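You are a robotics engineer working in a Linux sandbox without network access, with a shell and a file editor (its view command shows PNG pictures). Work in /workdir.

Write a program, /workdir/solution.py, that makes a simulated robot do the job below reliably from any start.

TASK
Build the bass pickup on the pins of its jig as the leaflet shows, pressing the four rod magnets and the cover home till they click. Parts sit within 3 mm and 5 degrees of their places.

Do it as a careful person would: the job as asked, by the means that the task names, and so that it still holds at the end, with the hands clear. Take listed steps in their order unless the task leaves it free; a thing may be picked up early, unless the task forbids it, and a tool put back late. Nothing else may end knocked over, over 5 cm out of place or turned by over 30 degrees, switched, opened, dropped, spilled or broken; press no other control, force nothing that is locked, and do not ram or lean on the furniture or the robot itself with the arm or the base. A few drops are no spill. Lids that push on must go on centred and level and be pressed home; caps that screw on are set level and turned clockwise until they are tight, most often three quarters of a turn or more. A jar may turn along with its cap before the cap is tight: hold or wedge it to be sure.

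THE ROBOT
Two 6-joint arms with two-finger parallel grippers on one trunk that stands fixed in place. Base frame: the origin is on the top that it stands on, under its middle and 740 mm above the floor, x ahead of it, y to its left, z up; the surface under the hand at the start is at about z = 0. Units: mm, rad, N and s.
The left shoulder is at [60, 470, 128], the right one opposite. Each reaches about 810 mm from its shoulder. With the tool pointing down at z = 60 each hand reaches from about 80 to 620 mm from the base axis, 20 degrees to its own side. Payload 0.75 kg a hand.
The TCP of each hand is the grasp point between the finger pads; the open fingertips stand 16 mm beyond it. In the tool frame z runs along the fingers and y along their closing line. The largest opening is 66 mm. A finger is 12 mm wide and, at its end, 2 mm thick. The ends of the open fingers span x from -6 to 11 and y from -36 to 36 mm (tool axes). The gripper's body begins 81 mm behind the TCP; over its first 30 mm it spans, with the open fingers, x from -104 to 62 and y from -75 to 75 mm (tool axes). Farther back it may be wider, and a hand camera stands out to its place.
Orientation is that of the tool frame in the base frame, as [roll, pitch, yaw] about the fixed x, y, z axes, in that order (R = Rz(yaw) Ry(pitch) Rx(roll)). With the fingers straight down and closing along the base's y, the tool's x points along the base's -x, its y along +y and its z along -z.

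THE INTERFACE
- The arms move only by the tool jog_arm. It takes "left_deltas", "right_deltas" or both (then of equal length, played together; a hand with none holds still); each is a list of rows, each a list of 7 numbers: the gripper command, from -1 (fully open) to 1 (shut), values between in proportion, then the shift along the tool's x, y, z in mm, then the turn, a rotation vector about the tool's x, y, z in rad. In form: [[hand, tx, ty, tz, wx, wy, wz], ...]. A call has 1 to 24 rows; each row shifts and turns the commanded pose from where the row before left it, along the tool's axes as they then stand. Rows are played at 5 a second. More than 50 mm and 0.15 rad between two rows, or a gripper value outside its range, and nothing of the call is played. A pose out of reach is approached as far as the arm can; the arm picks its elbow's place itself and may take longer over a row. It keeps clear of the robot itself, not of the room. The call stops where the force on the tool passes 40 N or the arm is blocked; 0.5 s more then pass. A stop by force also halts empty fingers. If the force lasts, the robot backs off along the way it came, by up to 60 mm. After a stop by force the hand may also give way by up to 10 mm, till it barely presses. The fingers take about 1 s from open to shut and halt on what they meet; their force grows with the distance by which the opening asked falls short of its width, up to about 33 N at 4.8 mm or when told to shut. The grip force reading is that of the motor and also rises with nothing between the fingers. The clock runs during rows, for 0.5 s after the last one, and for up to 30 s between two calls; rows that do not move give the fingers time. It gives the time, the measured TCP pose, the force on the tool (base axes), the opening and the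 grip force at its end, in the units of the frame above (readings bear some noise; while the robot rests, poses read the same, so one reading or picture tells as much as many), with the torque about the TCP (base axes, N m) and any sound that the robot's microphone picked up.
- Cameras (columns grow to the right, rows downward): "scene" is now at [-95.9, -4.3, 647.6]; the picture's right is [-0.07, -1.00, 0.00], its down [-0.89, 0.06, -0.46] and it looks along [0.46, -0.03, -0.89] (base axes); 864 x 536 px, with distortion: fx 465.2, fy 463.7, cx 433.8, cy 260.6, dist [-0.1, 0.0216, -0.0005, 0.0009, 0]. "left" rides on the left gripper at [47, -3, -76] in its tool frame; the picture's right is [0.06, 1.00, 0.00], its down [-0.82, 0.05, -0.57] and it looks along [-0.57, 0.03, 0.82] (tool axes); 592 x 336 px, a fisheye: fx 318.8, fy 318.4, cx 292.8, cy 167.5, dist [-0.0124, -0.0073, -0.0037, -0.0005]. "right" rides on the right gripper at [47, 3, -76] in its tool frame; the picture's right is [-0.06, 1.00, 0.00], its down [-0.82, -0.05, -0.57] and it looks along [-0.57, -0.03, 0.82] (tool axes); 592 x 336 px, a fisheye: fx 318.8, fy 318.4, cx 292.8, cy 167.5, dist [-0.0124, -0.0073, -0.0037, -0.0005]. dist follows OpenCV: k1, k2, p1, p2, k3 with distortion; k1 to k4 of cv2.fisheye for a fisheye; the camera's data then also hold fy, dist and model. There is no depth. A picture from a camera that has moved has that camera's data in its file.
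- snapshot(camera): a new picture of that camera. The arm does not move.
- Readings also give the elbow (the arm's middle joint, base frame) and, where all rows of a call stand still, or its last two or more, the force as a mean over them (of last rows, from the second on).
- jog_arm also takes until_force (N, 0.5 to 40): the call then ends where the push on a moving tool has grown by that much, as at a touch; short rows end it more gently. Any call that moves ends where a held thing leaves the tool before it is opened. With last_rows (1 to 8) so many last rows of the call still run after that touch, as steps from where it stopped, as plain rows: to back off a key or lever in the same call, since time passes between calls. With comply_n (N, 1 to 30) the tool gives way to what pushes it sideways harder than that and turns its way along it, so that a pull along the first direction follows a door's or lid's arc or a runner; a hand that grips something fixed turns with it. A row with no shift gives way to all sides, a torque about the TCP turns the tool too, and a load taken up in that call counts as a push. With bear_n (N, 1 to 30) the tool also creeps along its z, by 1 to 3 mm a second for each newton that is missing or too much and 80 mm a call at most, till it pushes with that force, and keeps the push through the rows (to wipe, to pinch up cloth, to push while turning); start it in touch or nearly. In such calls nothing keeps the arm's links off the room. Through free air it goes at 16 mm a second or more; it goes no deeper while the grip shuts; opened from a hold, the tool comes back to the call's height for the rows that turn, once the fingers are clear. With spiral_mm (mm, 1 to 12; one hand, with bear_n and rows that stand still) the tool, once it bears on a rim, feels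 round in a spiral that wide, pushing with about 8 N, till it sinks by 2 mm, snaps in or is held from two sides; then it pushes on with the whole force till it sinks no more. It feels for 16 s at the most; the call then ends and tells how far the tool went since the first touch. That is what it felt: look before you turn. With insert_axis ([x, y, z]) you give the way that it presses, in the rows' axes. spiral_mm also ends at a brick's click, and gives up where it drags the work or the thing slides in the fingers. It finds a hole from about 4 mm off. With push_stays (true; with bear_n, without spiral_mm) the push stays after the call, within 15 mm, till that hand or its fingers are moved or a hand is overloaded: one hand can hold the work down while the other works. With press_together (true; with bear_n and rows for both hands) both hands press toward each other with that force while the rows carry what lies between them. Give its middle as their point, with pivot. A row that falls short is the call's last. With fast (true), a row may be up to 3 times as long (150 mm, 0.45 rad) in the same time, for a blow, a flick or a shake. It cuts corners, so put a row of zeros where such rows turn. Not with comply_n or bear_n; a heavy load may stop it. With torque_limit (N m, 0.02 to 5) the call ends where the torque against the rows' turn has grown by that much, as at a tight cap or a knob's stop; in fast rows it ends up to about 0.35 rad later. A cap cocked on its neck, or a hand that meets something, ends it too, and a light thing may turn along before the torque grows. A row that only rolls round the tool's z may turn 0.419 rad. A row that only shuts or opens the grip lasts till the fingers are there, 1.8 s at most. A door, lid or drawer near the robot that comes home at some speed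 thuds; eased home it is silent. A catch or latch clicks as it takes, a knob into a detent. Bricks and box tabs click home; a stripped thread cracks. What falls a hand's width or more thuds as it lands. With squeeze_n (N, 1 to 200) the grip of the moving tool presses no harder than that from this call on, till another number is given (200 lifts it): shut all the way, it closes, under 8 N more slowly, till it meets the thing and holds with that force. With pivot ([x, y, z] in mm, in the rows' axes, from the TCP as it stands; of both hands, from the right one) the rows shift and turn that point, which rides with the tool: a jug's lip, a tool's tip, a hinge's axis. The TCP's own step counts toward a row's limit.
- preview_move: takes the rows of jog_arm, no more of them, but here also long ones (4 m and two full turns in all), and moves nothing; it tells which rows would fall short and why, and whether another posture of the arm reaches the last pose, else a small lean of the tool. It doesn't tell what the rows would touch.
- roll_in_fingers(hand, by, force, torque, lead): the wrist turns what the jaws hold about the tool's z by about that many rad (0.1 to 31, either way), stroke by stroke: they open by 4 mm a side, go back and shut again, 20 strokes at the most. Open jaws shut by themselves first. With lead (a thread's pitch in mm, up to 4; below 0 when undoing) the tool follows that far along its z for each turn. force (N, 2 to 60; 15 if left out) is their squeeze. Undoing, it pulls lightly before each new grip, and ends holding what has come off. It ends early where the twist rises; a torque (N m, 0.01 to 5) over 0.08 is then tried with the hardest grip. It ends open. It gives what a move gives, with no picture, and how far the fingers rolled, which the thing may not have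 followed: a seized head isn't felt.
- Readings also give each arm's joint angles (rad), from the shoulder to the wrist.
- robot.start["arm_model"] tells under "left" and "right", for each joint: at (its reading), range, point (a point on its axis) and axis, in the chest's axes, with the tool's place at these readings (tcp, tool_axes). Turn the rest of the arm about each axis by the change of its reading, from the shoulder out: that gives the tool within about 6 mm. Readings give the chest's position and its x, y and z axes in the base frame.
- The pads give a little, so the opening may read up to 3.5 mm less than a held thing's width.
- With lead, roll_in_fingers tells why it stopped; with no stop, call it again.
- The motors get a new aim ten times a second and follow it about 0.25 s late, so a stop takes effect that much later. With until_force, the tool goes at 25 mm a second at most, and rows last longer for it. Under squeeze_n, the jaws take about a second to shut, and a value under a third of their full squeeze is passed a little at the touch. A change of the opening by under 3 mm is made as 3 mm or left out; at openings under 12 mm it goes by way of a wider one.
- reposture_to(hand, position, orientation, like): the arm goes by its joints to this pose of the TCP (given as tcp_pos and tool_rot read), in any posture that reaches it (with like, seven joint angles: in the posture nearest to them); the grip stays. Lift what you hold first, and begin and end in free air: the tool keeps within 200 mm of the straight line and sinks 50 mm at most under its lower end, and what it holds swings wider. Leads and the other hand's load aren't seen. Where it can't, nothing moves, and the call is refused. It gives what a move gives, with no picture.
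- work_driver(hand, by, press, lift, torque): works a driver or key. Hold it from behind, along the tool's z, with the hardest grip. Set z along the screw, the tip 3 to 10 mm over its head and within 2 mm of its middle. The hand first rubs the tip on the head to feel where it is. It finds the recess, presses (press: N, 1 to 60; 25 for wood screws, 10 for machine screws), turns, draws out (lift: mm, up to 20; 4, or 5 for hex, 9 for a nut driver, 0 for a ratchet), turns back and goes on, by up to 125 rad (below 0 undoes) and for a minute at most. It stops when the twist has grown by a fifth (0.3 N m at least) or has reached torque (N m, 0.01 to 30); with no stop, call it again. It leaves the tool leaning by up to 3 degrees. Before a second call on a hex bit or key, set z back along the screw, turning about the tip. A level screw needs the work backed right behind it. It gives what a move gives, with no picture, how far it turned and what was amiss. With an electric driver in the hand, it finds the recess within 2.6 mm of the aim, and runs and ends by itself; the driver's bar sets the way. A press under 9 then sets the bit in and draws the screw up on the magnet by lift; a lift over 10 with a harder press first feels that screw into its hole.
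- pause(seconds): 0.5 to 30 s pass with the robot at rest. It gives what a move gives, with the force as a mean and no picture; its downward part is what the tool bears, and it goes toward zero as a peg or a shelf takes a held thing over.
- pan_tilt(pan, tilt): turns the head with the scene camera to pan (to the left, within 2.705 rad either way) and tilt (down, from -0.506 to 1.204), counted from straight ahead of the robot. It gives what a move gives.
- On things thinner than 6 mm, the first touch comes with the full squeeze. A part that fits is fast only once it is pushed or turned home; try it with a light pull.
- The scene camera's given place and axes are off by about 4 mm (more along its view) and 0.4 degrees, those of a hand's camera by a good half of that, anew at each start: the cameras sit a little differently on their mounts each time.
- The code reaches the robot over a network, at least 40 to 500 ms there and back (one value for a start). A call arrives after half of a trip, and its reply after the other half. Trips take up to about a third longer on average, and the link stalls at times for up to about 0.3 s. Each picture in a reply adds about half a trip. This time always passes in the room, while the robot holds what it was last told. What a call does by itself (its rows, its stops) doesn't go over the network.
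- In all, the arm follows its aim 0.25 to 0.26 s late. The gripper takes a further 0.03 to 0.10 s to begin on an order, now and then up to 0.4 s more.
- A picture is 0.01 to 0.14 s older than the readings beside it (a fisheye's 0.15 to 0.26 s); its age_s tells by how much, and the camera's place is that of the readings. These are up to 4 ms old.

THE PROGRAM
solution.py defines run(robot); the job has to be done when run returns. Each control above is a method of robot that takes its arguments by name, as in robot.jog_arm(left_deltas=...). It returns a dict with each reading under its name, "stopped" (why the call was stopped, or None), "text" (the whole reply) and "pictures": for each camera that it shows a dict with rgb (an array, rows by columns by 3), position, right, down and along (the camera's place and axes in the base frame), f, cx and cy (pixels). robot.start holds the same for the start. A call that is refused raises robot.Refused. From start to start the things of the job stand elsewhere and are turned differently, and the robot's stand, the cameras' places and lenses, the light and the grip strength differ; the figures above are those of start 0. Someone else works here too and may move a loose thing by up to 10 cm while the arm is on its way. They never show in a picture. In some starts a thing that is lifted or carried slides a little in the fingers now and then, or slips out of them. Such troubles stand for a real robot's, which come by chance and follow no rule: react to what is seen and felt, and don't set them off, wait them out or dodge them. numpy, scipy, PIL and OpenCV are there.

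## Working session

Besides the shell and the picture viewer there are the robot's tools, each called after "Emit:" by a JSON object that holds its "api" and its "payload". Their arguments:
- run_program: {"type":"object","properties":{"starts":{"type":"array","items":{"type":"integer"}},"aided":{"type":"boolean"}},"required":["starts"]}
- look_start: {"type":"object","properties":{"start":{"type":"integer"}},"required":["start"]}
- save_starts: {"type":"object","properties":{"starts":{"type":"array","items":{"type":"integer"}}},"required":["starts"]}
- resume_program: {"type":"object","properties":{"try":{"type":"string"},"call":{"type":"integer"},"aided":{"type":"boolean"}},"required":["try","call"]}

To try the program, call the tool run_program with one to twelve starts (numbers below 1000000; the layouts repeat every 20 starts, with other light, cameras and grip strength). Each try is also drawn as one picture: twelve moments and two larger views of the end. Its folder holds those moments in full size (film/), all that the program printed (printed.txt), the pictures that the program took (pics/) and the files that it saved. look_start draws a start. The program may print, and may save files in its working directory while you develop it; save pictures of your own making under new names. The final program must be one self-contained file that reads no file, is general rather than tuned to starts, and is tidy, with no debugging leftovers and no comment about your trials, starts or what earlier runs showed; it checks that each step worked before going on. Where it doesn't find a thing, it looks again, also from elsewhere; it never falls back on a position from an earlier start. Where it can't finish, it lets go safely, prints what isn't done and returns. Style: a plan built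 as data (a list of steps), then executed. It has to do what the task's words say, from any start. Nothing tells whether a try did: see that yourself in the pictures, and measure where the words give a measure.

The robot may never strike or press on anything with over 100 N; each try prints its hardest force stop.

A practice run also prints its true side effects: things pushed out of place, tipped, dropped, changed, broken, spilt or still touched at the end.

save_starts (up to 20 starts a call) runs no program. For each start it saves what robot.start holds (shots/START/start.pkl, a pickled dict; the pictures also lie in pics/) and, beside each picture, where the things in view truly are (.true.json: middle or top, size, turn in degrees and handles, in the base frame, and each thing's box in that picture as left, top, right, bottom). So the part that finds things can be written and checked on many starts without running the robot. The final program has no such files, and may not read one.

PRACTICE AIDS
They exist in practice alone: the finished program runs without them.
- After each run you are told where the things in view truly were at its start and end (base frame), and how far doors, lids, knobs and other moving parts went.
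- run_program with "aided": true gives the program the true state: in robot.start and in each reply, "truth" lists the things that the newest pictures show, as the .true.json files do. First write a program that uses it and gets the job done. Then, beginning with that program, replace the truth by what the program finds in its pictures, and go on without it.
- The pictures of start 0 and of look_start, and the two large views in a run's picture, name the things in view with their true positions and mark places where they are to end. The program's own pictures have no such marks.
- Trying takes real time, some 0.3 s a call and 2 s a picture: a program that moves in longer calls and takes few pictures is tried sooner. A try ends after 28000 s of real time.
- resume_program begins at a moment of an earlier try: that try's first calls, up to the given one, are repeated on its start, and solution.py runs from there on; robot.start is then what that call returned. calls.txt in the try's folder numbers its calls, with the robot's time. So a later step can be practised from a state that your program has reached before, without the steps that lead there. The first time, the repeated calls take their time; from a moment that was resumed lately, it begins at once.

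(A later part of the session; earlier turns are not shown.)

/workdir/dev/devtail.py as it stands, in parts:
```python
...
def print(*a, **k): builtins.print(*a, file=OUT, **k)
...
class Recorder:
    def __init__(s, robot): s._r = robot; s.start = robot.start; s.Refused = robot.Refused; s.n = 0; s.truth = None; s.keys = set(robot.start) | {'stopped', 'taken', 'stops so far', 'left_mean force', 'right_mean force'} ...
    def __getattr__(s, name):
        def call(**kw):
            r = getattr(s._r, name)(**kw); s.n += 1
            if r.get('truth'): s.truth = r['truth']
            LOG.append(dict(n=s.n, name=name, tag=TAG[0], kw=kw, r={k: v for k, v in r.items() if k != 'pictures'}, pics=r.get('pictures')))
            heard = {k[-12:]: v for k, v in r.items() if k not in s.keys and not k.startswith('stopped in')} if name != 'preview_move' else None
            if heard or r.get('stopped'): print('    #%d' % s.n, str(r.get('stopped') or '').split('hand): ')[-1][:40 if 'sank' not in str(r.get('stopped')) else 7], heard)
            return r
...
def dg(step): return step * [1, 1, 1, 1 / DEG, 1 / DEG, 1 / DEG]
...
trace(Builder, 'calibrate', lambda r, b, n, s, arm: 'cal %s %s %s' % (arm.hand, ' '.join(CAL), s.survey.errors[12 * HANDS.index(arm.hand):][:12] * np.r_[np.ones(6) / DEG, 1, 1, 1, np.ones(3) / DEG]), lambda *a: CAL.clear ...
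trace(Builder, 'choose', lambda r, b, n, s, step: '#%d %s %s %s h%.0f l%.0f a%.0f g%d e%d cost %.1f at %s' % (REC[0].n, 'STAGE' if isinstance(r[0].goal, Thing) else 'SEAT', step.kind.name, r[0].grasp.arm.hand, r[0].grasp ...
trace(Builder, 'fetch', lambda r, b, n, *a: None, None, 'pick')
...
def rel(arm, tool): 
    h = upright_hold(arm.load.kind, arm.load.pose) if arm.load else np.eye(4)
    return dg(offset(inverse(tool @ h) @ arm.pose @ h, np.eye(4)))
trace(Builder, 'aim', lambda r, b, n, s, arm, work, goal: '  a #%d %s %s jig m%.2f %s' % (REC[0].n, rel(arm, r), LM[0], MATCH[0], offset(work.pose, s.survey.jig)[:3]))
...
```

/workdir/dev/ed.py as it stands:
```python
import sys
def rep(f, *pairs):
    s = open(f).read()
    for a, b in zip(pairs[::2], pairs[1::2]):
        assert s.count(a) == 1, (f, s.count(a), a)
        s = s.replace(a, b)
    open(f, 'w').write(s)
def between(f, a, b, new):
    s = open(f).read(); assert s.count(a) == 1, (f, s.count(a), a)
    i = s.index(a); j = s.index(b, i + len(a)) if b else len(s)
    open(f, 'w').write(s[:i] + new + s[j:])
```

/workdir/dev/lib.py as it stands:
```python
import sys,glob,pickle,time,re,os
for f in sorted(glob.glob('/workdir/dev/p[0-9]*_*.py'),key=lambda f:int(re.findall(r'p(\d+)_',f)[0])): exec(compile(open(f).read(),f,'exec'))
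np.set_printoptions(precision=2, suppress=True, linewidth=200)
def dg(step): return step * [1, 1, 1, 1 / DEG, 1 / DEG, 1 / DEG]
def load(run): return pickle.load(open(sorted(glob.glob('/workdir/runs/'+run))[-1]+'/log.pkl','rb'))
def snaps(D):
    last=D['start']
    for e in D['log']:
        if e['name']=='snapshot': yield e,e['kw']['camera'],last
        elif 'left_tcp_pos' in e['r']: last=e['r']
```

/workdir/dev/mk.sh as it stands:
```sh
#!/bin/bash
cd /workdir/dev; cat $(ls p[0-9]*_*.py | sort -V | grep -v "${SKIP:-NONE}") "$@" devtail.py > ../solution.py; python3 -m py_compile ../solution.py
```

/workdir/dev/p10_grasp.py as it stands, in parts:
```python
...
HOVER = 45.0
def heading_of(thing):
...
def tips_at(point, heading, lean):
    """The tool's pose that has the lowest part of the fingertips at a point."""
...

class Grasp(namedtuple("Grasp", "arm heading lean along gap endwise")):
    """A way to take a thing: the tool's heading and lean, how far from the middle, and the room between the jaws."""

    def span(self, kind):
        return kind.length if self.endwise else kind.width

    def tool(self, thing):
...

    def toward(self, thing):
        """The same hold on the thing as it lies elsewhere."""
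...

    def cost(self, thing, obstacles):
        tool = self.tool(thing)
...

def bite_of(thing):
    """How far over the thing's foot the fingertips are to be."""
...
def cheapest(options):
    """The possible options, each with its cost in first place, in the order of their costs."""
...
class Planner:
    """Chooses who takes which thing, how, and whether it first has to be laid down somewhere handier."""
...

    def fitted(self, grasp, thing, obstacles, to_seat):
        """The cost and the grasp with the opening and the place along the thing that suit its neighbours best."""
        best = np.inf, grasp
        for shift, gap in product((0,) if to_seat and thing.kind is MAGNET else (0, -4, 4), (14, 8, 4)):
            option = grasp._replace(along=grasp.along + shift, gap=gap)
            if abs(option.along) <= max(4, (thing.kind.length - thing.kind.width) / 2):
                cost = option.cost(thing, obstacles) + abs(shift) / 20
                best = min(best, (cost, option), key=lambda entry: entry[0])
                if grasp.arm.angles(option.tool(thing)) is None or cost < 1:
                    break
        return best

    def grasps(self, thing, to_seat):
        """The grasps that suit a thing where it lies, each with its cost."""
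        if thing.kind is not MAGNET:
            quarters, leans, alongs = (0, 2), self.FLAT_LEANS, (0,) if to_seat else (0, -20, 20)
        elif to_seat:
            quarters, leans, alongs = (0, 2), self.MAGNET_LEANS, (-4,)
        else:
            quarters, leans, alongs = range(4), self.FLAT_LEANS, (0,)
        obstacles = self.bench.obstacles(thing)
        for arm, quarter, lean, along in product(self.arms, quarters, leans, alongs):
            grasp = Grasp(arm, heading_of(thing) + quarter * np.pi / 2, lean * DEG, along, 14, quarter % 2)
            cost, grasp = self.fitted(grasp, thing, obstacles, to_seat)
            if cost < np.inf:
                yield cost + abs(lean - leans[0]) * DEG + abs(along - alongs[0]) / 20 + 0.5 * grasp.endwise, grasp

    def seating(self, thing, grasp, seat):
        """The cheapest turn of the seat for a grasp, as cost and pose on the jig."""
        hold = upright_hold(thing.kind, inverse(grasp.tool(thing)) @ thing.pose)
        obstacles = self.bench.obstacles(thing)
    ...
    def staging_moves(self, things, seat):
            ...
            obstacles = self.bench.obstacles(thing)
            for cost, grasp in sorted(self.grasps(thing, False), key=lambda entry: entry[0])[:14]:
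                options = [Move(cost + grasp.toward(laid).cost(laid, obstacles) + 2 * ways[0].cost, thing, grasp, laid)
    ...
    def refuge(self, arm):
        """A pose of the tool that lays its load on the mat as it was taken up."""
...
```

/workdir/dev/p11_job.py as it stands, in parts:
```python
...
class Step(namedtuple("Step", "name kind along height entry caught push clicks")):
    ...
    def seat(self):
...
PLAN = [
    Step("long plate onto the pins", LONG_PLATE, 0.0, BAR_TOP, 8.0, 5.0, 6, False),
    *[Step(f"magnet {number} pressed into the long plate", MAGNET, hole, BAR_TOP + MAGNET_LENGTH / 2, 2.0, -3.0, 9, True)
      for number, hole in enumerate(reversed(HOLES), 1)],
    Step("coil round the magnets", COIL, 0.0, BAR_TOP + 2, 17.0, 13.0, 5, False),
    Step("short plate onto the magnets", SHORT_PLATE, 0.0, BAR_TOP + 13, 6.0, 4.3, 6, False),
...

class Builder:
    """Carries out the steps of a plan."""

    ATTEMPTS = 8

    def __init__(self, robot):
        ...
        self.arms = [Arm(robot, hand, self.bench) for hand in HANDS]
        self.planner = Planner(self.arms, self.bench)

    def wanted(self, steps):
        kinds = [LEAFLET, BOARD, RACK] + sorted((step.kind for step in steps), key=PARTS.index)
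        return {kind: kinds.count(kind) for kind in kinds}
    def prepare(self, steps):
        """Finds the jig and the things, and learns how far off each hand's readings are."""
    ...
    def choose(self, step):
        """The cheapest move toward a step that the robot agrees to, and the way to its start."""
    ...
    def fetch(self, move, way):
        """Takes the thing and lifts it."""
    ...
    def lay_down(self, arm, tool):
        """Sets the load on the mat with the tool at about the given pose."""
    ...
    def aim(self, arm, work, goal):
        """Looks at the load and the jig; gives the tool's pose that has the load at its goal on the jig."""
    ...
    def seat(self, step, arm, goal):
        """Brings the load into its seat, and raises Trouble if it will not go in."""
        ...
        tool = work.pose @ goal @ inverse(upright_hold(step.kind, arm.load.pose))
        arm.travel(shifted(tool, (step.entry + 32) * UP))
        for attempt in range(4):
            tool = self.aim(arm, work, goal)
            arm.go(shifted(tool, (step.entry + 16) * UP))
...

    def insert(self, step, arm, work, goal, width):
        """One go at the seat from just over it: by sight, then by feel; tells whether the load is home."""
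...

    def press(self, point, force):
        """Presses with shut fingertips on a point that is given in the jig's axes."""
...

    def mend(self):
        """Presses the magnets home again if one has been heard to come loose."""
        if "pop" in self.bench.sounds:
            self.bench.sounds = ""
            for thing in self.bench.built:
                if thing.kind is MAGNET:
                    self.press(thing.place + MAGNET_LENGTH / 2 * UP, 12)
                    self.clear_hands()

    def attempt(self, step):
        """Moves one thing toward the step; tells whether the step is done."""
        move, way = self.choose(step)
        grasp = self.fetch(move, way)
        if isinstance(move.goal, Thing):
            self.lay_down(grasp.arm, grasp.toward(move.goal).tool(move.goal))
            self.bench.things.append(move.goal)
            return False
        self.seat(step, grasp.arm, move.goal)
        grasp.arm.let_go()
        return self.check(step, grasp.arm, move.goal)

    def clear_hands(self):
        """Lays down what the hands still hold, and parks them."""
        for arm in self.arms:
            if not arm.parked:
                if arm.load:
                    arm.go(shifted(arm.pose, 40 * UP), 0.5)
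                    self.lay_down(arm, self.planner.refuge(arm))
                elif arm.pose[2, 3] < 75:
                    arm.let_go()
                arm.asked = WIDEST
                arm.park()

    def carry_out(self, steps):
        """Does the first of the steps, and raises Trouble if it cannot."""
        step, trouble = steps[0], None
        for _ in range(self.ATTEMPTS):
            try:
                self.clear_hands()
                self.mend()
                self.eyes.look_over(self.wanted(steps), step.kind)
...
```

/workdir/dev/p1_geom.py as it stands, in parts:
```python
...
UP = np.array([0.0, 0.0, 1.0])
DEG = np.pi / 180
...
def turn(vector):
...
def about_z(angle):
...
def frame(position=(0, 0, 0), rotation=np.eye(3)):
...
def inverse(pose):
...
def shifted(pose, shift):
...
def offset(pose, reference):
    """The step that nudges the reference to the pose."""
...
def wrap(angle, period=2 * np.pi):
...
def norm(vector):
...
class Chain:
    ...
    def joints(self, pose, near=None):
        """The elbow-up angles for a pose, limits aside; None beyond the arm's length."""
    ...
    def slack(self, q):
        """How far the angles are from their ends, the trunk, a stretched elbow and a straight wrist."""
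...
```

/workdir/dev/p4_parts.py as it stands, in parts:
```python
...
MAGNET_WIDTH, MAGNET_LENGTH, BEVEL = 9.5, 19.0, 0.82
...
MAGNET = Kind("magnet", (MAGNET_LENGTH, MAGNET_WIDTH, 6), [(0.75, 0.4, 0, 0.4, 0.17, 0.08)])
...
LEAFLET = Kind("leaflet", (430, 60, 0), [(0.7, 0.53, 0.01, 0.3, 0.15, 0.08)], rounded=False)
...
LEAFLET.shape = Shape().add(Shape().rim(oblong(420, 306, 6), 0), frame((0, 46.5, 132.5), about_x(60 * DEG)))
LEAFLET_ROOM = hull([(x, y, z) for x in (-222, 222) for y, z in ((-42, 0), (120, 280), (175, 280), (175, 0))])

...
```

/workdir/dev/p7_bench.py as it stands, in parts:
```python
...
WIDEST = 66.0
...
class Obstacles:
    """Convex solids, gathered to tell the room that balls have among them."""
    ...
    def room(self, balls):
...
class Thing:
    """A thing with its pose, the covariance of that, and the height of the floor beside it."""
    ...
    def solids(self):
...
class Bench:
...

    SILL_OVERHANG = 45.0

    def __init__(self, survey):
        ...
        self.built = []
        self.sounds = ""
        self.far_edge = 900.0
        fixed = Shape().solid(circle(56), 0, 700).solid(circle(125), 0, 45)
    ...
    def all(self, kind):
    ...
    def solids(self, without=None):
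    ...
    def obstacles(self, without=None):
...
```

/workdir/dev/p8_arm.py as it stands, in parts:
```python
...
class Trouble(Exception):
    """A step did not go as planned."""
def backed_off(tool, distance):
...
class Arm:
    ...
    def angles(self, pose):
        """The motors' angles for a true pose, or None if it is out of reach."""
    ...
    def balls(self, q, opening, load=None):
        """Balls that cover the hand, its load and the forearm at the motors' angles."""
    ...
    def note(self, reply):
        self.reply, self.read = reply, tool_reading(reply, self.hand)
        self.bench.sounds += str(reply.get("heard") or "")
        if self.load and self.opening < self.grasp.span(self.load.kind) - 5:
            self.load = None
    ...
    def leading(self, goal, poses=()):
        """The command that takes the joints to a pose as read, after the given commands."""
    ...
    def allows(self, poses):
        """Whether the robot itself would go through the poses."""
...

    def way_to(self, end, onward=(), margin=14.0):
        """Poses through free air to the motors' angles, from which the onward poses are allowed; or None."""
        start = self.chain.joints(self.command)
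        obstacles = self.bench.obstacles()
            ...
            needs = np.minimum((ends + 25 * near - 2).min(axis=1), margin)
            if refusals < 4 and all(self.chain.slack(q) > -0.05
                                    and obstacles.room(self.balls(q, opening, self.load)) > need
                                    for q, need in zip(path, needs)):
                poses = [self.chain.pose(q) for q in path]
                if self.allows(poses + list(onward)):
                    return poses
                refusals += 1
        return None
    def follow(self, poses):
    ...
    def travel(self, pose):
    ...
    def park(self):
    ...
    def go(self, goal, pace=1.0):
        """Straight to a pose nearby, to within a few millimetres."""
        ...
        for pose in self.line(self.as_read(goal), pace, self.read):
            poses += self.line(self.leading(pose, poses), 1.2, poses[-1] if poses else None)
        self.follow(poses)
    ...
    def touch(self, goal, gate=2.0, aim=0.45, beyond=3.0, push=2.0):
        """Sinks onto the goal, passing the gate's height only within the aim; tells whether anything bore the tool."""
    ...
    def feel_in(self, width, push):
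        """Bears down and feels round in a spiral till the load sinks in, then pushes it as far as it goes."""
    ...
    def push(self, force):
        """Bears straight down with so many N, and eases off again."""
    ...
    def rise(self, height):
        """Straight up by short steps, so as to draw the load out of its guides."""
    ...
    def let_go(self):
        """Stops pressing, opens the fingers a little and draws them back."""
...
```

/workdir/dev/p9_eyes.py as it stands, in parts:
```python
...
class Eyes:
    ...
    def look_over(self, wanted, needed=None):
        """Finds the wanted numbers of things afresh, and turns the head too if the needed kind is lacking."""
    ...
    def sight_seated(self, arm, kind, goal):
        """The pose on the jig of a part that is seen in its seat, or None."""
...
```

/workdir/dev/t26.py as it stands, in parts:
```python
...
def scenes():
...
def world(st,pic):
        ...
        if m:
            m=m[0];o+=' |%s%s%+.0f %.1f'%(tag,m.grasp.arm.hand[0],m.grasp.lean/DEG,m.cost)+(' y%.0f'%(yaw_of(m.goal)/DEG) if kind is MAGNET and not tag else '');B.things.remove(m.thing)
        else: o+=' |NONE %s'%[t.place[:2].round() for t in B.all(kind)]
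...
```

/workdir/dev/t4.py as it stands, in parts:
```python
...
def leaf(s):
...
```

```bash
cd /workdir/dev; python3 - <<'E'
from ed import *
rep('p7_bench.py', '''        self.sounds = ""
''', '''        self.snaps = self.pops = 0
''')
rep('p8_arm.py', '''        self.bench.sounds += str(reply.get("heard") or "")
''', '''        self.bench.snaps += str(reply.get("heard")).count("snap")
        self.bench.pops += str(reply.get("heard")).count("pop")
''')
rep('p11_job.py', 'MAGNET_LENGTH / 2, 2.0, -3.0, 9, True)', 'MAGNET_LENGTH / 2, 2.0, 1.2, 9, True)',
'''    ATTEMPTS = 8
''', '''    ATTEMPTS = 12
''', '''        self.planner = Planner(self.arms, self.bench)
''', '''        self.planner = Planner(self.arms, self.bench)
        self.offer = None
        self.pops_mended = 0
''', '''class Builder:''', '''Offer = namedtuple("Offer", "arm goal snaps pops")


class Builder:''', '''        arm.travel(shifted(tool, (step.entry + 32) * UP))
''', '''        arm.travel(shifted(tool, (step.entry + 32) * UP))
        self.offer = Offer(arm, goal, self.bench.snaps, self.bench.pops)
''')
between('p11_job.py', '    def insert(self', '    def press(self', '''    def has_clicked(self):
        return self.bench.snaps > self.offer.snaps

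    def insert(self, step, arm, work, goal, width):
        """One go at the seat from just over it: by sight, then by feel; tells whether the load is home."""
        arm.touch(self.aim(arm, work, goal), gate=step.entry + 2.5)
        felt, pushes = False, 0
        while not (step.clicks and self.has_clicked()):
            miss = offset(arm.pose, self.aim(arm, work, goal))
            highest = miss[2] + norm(miss[3:5]) * step.kind.length / 2
            if not step.clicks and highest < (3.5 if pushes else 2.5) and norm(miss[:2]) < 2.5:
                break
            stuck = miss[2] > step.caught + 1.5 * felt
            if pushes == 3 or stuck and felt or norm(miss[:2]) > 3 or miss[2] > step.entry + 4:
                return False
            if stuck:
                arm.feel_in(width, step.push)
                felt = True
            else:
                arm.push(min(step.push + 3 * pushes, 30))
                pushes += 1
        return True

    def sight_offer(self, step):
        """The pose of the part in its seat as seen from where the hand is or from elsewhere, or None."""
        arm, goal = self.offer.arm, self.offer.goal
        pose = None if arm.parked else self.eyes.sight_seated(arm, step.kind, goal)
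        if pose is None:
            lookouts = [q for (_, lean), q in self.lookouts(arm, 20) if lean >= 0]
            for q in sorted(lookouts, key=lambda q: norm(q - arm.chain.joints(arm.command)))[2:12:3]:
                way = pose is None and arm.way_to(q)
                if way:
                    arm.asked = WIDEST
                    arm.follow(way + way[-1:])
                    pose = self.eyes.sight_seated(arm, step.kind, goal)
        return pose

    def check(self, step):
        """Tells whether the part that was brought to the seat is home in it, and records it if so."""
        pose = self.sight_offer(step)
        if pose is None and step.clicks and self.has_clicked() and self.bench.pops == self.offer.pops:
            pose = self.offer.goal
        if pose is not None:
            self.bench.built.append(Thing(step.kind, pose))
            if step.clicks and not self.has_clicked():
                self.pops_mended -= 1
        self.offer = None
        return pose is not None

''')
between('p11_job.py', '    def mend(self', '', '''    def mend(self):
        """Presses on the parts that click, till all that have come loose are heard to go home."""
        pops, snaps = self.bench.pops, self.bench.snaps
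        for step, part in reversed(list(zip(PLAN, self.bench.built))):
            if step.clicks and self.bench.snaps - snaps < pops - self.pops_mended:
                self.press(part.place + (MAGNET_LENGTH / 2 if part.kind is MAGNET else part.kind.height) * UP,
                           min(step.push + 3, 30))
                self.clear_hands()
        self.pops_mended = pops

    def attempt(self, steps):
        """Moves one thing toward the first of the steps; tells whether that step is done."""
        step = steps[0]
        if self.offer:
            return self.check(step)
        self.eyes.look_over(self.wanted(steps), step.kind)
        move, way = self.choose(step)
        grasp = self.fetch(move, way)
        if isinstance(move.goal, Thing):
            self.lay_down(grasp.arm, grasp.toward(move.goal).tool(move.goal))
            self.bench.things.append(move.goal)
            return False
        self.seat(step, grasp.arm, move.goal)
        grasp.arm.let_go()
        return self.check(step)

    def clear_hands(self):
        """Lays down what the hands still hold, and parks them."""
        for arm in self.arms:
            if not arm.parked:
                if arm.load:
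                    arm.rise(15)
                    arm.go(shifted(arm.pose, 30 * UP), 0.5)
                    self.lay_down(arm, self.planner.refuge(arm))
                    self.offer = None
                elif arm.pose[2, 3] < 75:
                    arm.let_go()
                arm.asked = WIDEST
                arm.park()

    def carry_out(self, steps):
        """Does the first of the steps, and raises Trouble if it cannot."""
        done, trouble = False, None
        for _ in range(self.ATTEMPTS):
            try:
                self.clear_hands()
                self.mend()
                if done and self.bench.pops == self.pops_mended:
                    return
                done = done or self.attempt(steps)
            except Trouble as error:
                trouble = error
                print(f"{steps[0].name}: {error}")
        raise Trouble(f"gave up after {self.ATTEMPTS} attempts ({trouble})")

    def give_up(self):
        """Leaves the hands empty and clear, or at least open where they are."""
        try:
            self.clear_hands()
        except Trouble as error:
            print(f"the hands are not clear: {error}")


def run(robot):
    builder, steps = Builder(robot), list(PLAN)
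    try:
        builder.prepare(steps)
        while steps:
            builder.carry_out(steps)
            print("done:", steps.pop(0).name)
    except Trouble as error:
        print(f"stopped: {error}; not done: {', '.join(step.name for step in steps)}")
        builder.give_up()
''')
rep('devtail.py', "'stops so far',", "'stops so far', 'hardest press of base, trunk or arm so far',", "heard = {k[-12:]: v", "heard = {k[-(12 if 'touch' in k else 45):]: v")
rep('devtail.py', "    return dg(offset(inverse(tool @ h)", "    return dg(offset(inverse(tool @ h)")
open('devtail.py', 'a').write("")
E
grep -n "Eyes.BOUNDS\|sounds" p*.py; ./mk.sh; time python3 t26.py 100 101 107 110 111 115 116 | cut -c1-200
```

```text
100 |l+20 0.8 |r-35 1.0 y-150 |r-35 1.1 y-150 |r-35 1.2 y-135 |*r+0 1.8 |l+20 0.8 |l-20 0.8 |l+20 0.9 4s 2s
101 |l+10 0.5 |r-40 0.9 y-150 |r-35 1.2 y-150 |r-35 1.2 y-150 |*r+0 2.3 |NONE [array([ 548., -272.])] |l+10 0.5 |l+40 2.2 4s 8s
107 |l+0 0.3 |r-40 1.0 y-165 |r-40 1.0 y-165 |r-35 1.4 y-150 |*l+0 2.5 |l+30 1.3 |l+0 0.2 |r+0 0.3 4s 2s
110 |l+0 0.3 |r-40 0.9 y-165 |r-40 1.0 y-165 |r-40 1.3 y-150 |*r+10 3.0 |l+20 1.0 |l+0 0.3 |r+0 0.3 4s 2s
111 !parts board 17 !short plate 16 !magnet 16 !magnet 18 |l+0 0.3 |r-40 0.8 y-165 |r-35 1.0 y-165 |r-40 1.0 y-165 |*l+0 2.0 |l+10 0.8 |l+0 0.3 |r+0 0.4 4s 2s
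115 |l+0 0.5 |r-40 0.9 y-165 |r-40 0.9 y-165 |r-35 1.4 y-165 |r-40 1.8 y-165 |l+0 0.6 |l+0 0.3 |r+0 0.3 4s 0s
116 |l+0 0.3 |r-40 0.8 y-165 |*r+0 2.1 |*r+10 2.9 |*r+20 3.1 |r-10 0.6 |l+0 0.3 |r+0 0.3 4s 10s
real	0m55.791s
user	0m55.478s
sys	0m0.452s
```

```bash
cd /workdir/dev; cat > t40.py <<'E'
from t26 import *
for s, st, pic, tr in scenes():
    if s != int(sys.argv[1]): continue
    S, B, E, P = world(st, pic); kind = globals()[sys.argv[2]]
    t = B.all(kind)[int(sys.argv[3]) if len(sys.argv) > 3 else 0]; ob = B.obstacles(t); print(t.place, B.far_edge, B.all(LEAFLET)[0].place)
    wall = Obstacles([np.array([[-1, 0, 0, B.far_edge - 45.]])]); leaf = Obstacles(B.all(LEAFLET)[0].solids())
    for arm in P.arms:
      for quarter in (0, 2):
        for lean in (-50, -40, -30, -20, -10, 0, 10, 20, 30, 40, 50):
            g = Grasp(arm, heading_of(t) + quarter * np.pi / 2, lean * DEG, 0, 14, 0); tool = g.tool(t); o = []
            for p in (shifted(tool, 3 * UP), backed_off(tool, HOVER)):
                q = arm.chain.joints(p)
                if q is not None: b = arm.balls(q, kind.width + 14); o += [float(round(arm.chain.slack(q), 2)), round(ob.room(b)), round(wall.room(b)), round(leaf.room(b))]
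            if o and o[0] > -0.2: print(arm.hand, round(g.heading / DEG), lean, o, q)
E
python3 t40.py 101 COIL
```

```text
[ 548.  -271.5   -0. ] 688.0 [480.62  29.7   -0.04]
right 149 -30 [0.14, -46, -46, 12] None
right 149 -20 [0.31, -29, -29, 2, 0.26, -39, -39, 8] [ 0.28  0.94  0.66  0.26  1.79 -2.29]
right 149 -10 [0.42, -15, -15, -7, 0.45, -19, -19, -4] [ 0.33  0.78  0.93  0.13  1.55 -2.28]
right 149 0 [0.51, -16, 2, -16, 0.56, -16, 2, -16] [ 0.39  0.66  1.12  0.    1.36 -2.21]
right 149 10 [0.58, -24, 15, -24, 0.64, -11, 20, -11] [ 0.46  0.58  1.28 -0.16  1.19 -2.09]
right 149 20 [0.62, -31, 30, -31, 0.7, -19, 39, -19] [ 0.53  0.52  1.42 -0.35  1.06 -1.92]
right 149 30 [0.64, -30, 46, -30, 0.72, -13, 60, -13] [ 0.6   0.49  1.53 -0.59  0.97 -1.69]
right 149 40 [0.62, -31, 62, -31, 0.69, -14, 81, -14] [ 0.67  0.49  1.63 -0.84  0.94 -1.44]
right 149 50 [0.61, -35, 77, -35, 0.7, -16, 100, -16] [ 0.74  0.52  1.7  -1.09  0.98 -1.18]
right 329 -50 [0.62, -37, 77, -37, 0.71, -13, 100, -13] [ 0.73  0.51  1.69 -1.08  0.98  1.94]
right 329 -40 [0.62, -32, 60, -32, 0.7, -13, 79, -13] [ 0.66  0.49  1.61 -0.83  0.95  1.68]
right 329 -30 [0.64, -29, 37, -29, 0.73, -17, 52, -17] [ 0.59  0.5   1.52 -0.58  0.98  1.43]
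right 329 -20 [0.62, -29, 15, -29, 0.69, -16, 24, -16] [ 0.52  0.53  1.4  -0.35  1.06  1.21]
right 329 -10 [0.57, -26, -8, -26, 0.63, -13, -3, -13] [ 0.45  0.59  1.26 -0.16  1.2   1.04]
right 329 0 [0.5, -28, -28, -18, 0.54, -28, -28, -16] [ 0.38  0.68  1.09 -0.    1.37  0.93]
right 329 10 [0.41, -44, -44, -9, 0.42, -49, -49, -6] [0.32 0.8  0.89 0.13 1.57 0.86]
right 329 20 [0.28, -58, -58, 0, 0.2, -67, -67, 7] [0.27 0.97 0.6  0.26 1.81 0.85]
right 329 30 [0.08, -68, -68, 11] None
```

```bash
cd /workdir/dev; python3 - <<'E'
from ed import *
rep('p8_arm.py', 'self.leading(pose, poses), 1.2,', 'self.leading(pose, poses), 1.1,')
rep('p8_arm.py', '''            if refusals < 4 and all(self.chain.slack(q) > -0.05
                                    and obstacles.room(self.balls(q, opening, self.load)) > need
                                    for q, need in zip(path, needs)):
                poses = [self.chain.pose(q) for q in path]
                if self.allows(poses + list(onward)):
                    return poses
''', '''            rooms = np.array([obstacles.room(self.balls(q, opening, self.load)) for q in path])
            if refusals < 4 and (rooms > needs).all() and all(self.chain.slack(q) > -0.13 for q in path):
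                poses = [self.chain.pose(q) for before, after, room in zip([start] + path, path, rooms)
                         for q in np.linspace(before, after, 2 if room > 28 else 4)[1:]]
                if self.allows(poses):
                    return poses
''', '''    def way_to(self, end, onward=(), margin=14.0):
        """Poses through free air to the motors' angles, from which the onward poses are allowed; or None."""
''', '''    def way_to(self, end, margin=14.0):
        """Poses through free air to the motors' angles, closer together where there is little room; or None."""
''')
rep('p7_bench.py', 'SILL_OVERHANG = 45.0', 'SILL_OVERHANG = 40.0')
rep('p4_parts.py', '(-222, 222)', '(-220, 220)')
between('p10_grasp.py', 'class Grasp(', '    def cost(self', '''class Grasp(namedtuple("Grasp", "arm heading lean roll along gap endwise")):
    """A way to take a thing: the tool's heading, lean and roll, how far from the middle, and the jaws' spare room."""

    def span(self, kind):
        return kind.length if self.endwise else kind.width

    def tool(self, thing):
        heading = self.heading + wrap(heading_of(thing) + self.endwise * np.pi / 2 - self.heading, np.pi)
        ahead, bite = about_z(heading)[:, 0], bite_of(thing)
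        if self.roll:
            bite = min(bite, 1.5) + ((self.span(thing.kind) + self.gap) / 2 + 2) * abs(np.sin(self.roll))
        point = thing.place + self.along * ahead + (bite - thing.kind.lying[2, 3]) * UP
        return frame(point, turn(self.roll * ahead)) @ tips_at(np.zeros(3), heading, self.lean)

    def toward(self, thing):
        """The same hold on the thing as it lies elsewhere."""
        return self._replace(heading=heading_of(thing) + self.endwise * np.pi / 2, gap=8 if self.roll else 14)

''')
between('p10_grasp.py', '    def fitted(self', '    def seating(self', '''    def fitted(self, grasp, thing, obstacles, to_seat):
        """The cost and the grasp with the opening and the place along the thing that suit its neighbours best."""
        best = np.inf, grasp
        shifts = (0,) if to_seat and thing.kind is MAGNET else (0, -4, 4)
        for shift, gap in product(shifts, (8, 4) if grasp.roll else (14, 8, 4)):
            option = grasp._replace(along=grasp.along + shift, gap=gap)
            if abs(option.along) <= max(4, (thing.kind.length - thing.kind.width) / 2):
                cost = option.cost(thing, obstacles) + abs(shift) / 20
                best = min(best, (cost, option), key=lambda entry: entry[0])
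                if grasp.arm.angles(option.tool(thing)) is None or cost < 1:
                    break
        return best

    def grasps(self, thing, to_seat):
        """The grasps that suit a thing where it lies, each with its cost."""
        quarters, leans, rolls, alongs = (0, 2), self.FLAT_LEANS, (0,), (0,)
        if to_seat and thing.kind is MAGNET:
            leans, alongs = self.MAGNET_LEANS, (-4,)
        elif not to_seat:
            rolls = (0, -12, 12) if thing.kind.height > 4 else rolls
            quarters, alongs = (range(4), alongs) if thing.kind is MAGNET else (quarters, (0, -20, 20))
        obstacles = self.bench.obstacles(thing)
        for arm, quarter, lean, roll, along in product(self.arms, quarters, leans, rolls, alongs):
            grasp = Grasp(arm, heading_of(thing) + quarter * np.pi / 2, lean * DEG, roll * DEG, along, 14, quarter % 2)
            cost, grasp = self.fitted(grasp, thing, obstacles, to_seat)
            if cost < np.inf and not (roll and grasp.endwise):
                cost += abs(lean - leans[0]) * DEG + abs(roll) / 15 + abs(along - alongs[0]) / 20
                yield cost + 0.5 * grasp.endwise, grasp

''')
rep('p10_grasp.py', 'for cost, grasp in sorted(self.grasps(thing, False), key=lambda entry: entry[0])[:14]:', 'for cost, grasp in cheapest(self.grasps(thing, False))[:14]:')
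rep('devtail.py', "l%.0f a%.0f g%d e%d cost", "l%.0f r%.1f a%.0f g%d e%d cost")
rep('t26.py', "o+=' |%s%s%+.0f %.1f'%(tag,m.grasp.arm.hand[0],m.grasp.lean/DEG,m.cost)", "o+=' |%s%s%+.0f%s%s %.1f'%(tag,m.grasp.arm.hand[0],m.grasp.lean/DEG,'R'*bool(m.grasp.roll),'A'*(abs(m.grasp.along)>8),m.cost)")
E
./mk.sh; (python3 t26.py 100 101 102 103 104 105 106 107 108 109 | cut -c1-200 > /tmp/a.txt &  python3 t26.py 110 111 112 113 114 115 116 117 118 119 | cut -c1-200 > /tmp/b.txt; wait); cat /tmp/a.txt /tmp/b.txt | sed 's/ y-[0-9]*//g'
```

```text
100 |l+20 0.8 |r-35 1.0 |r-35 1.1 |r-35 1.2 |*r+0 1.8 |l+20 0.8 |l-20 0.8 |l+20 0.9 4s 3s
101 |l+10 0.5 |r-40 0.9 |r-35 1.2 |r-35 1.2 |*r+0 2.3 |*r+0R 2.1 |l+10 0.5 |l+40 2.2 4s 10s
102 |l+0 0.3 |r-40 0.8 y180 |r-40 0.8 y180 |r-40 1.1 y180 |l-45 1.3 y135 |l+0 0.3 |l+0 0.2 |r-30 1.2 5s 1s
103 |l-10 0.6 |r-40 1.0 |r-35 1.0 |r-35 1.2 |*r+30 3.4 |r+0 0.2 |l+10 0.5 |r+10 0.6 4s 2s
104 |l+0 0.3 |r-40 0.8 |r-35 1.4 |r-35 1.6 |*l-20 2.8 |r+0 0.3 |l+0 0.3 |l+0 0.3 4s 2s
105 |l+0 0.4 |r-40 0.9 |r-40 1.1 |*r+0 2.0 |*r+20 3.4 |r+0 0.4 |l+0 0.3 |r+0 0.4 4s 8s
106 |l+10 1.0 |r-40 0.9 |r-40 0.9 |r-40 0.9 |r-40 1.1 |r+0 0.4 |l+0 0.5 |r+0 0.4 4s 0s
107 |l+0 0.3 |r-40 1.0 |r-35 1.0 |r-35 1.4 |*l+0 2.5 |l+30 1.3 |l+0 0.2 |r+0 0.3 4s 3s
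108 |l+0 0.4 |r-40 0.8 |r-40 0.9 |*l+0 2.0 |*r+30 3.4 |r+0 0.3 |l+0 0.3 |r+0 0.3 4s 6s
109 |l+20 0.8 |r-40 0.8 |r-35 1.7 y180 |*r+0 1.9 |*r+10 2.2 |r+0 0.2 |l-20 0.8 |r+0 0.2 4s 7s
110 |l+0 0.3 |r-40 0.9 |r-40 1.0 |r-40 1.3 |*r+10 3.0 |l+20 1.0 |l+0 0.3 |r+0 0.3 4s 3s
111 !parts board 17 !short plate 16 !magnet 16 !magnet 18 |l+0 0.3 |r-40 0.8 |r-35 1.0 |r-40 1.0 |*l+0 2.0 |l+10 0.8 |l+0 0.3 |r+0 0.4 4s 3s
112 |l+0 0.6 |r-40 1.0 |r-40 1.0 |r-45 5.2 |*r+30 3.7 |l+20 1.0 |l+0 0.4 |r+0 0.3 4s 2s
113 |l+20 0.7 |r-40 0.8 |r-40 0.9 |r-40 1.0 |r-35 1.6 y180 |r+0 0.3 |l+20 0.8 |r+0 0.2 5s 0s
114 |l+0 0.3 |r-40 0.9 |r-40 0.9 |r-35 1.0 |*r+10 2.4 |r+30 1.9 |l+0 0.3 |r+0 0.3 4s 3s
115 |l+0 0.5 |r-40 0.9 |r-40 0.9 |r-35 1.4 |r-40 1.8 |l+0 0.6 |l+0 0.3 |r+0 0.3 4s 0s
116 |l+0 0.3 |r-40 0.8 |*r+0 2.1 |*r+10 2.9 |*r+20 3.1 |r-10 0.6 |l+0 0.3 |r+0 0.3 5s 13s
117 |l+0 0.3 |r-40 0.9 y180 |r-40 0.9 y180 |r-35 0.9 |r-40 2.5 y180 |l+30 1.1 |l+0 0.3 |r+10 0.5 5s 1s
118 |l+0 0.3 |r-35 0.9 |r-40 1.1 |r-40 1.2 |r-40 1.4 y180 |r+0 0.3 |l+0 0.3 |r+0 0.4 4s 0s
119 |l+10 0.7 |r-40 0.8 |r-40 1.1 |r-35 1.6 |r-40 1.8 y180 |r+0 0.3 |l+10 0.6 |r+0 0.2 4s 0s
```

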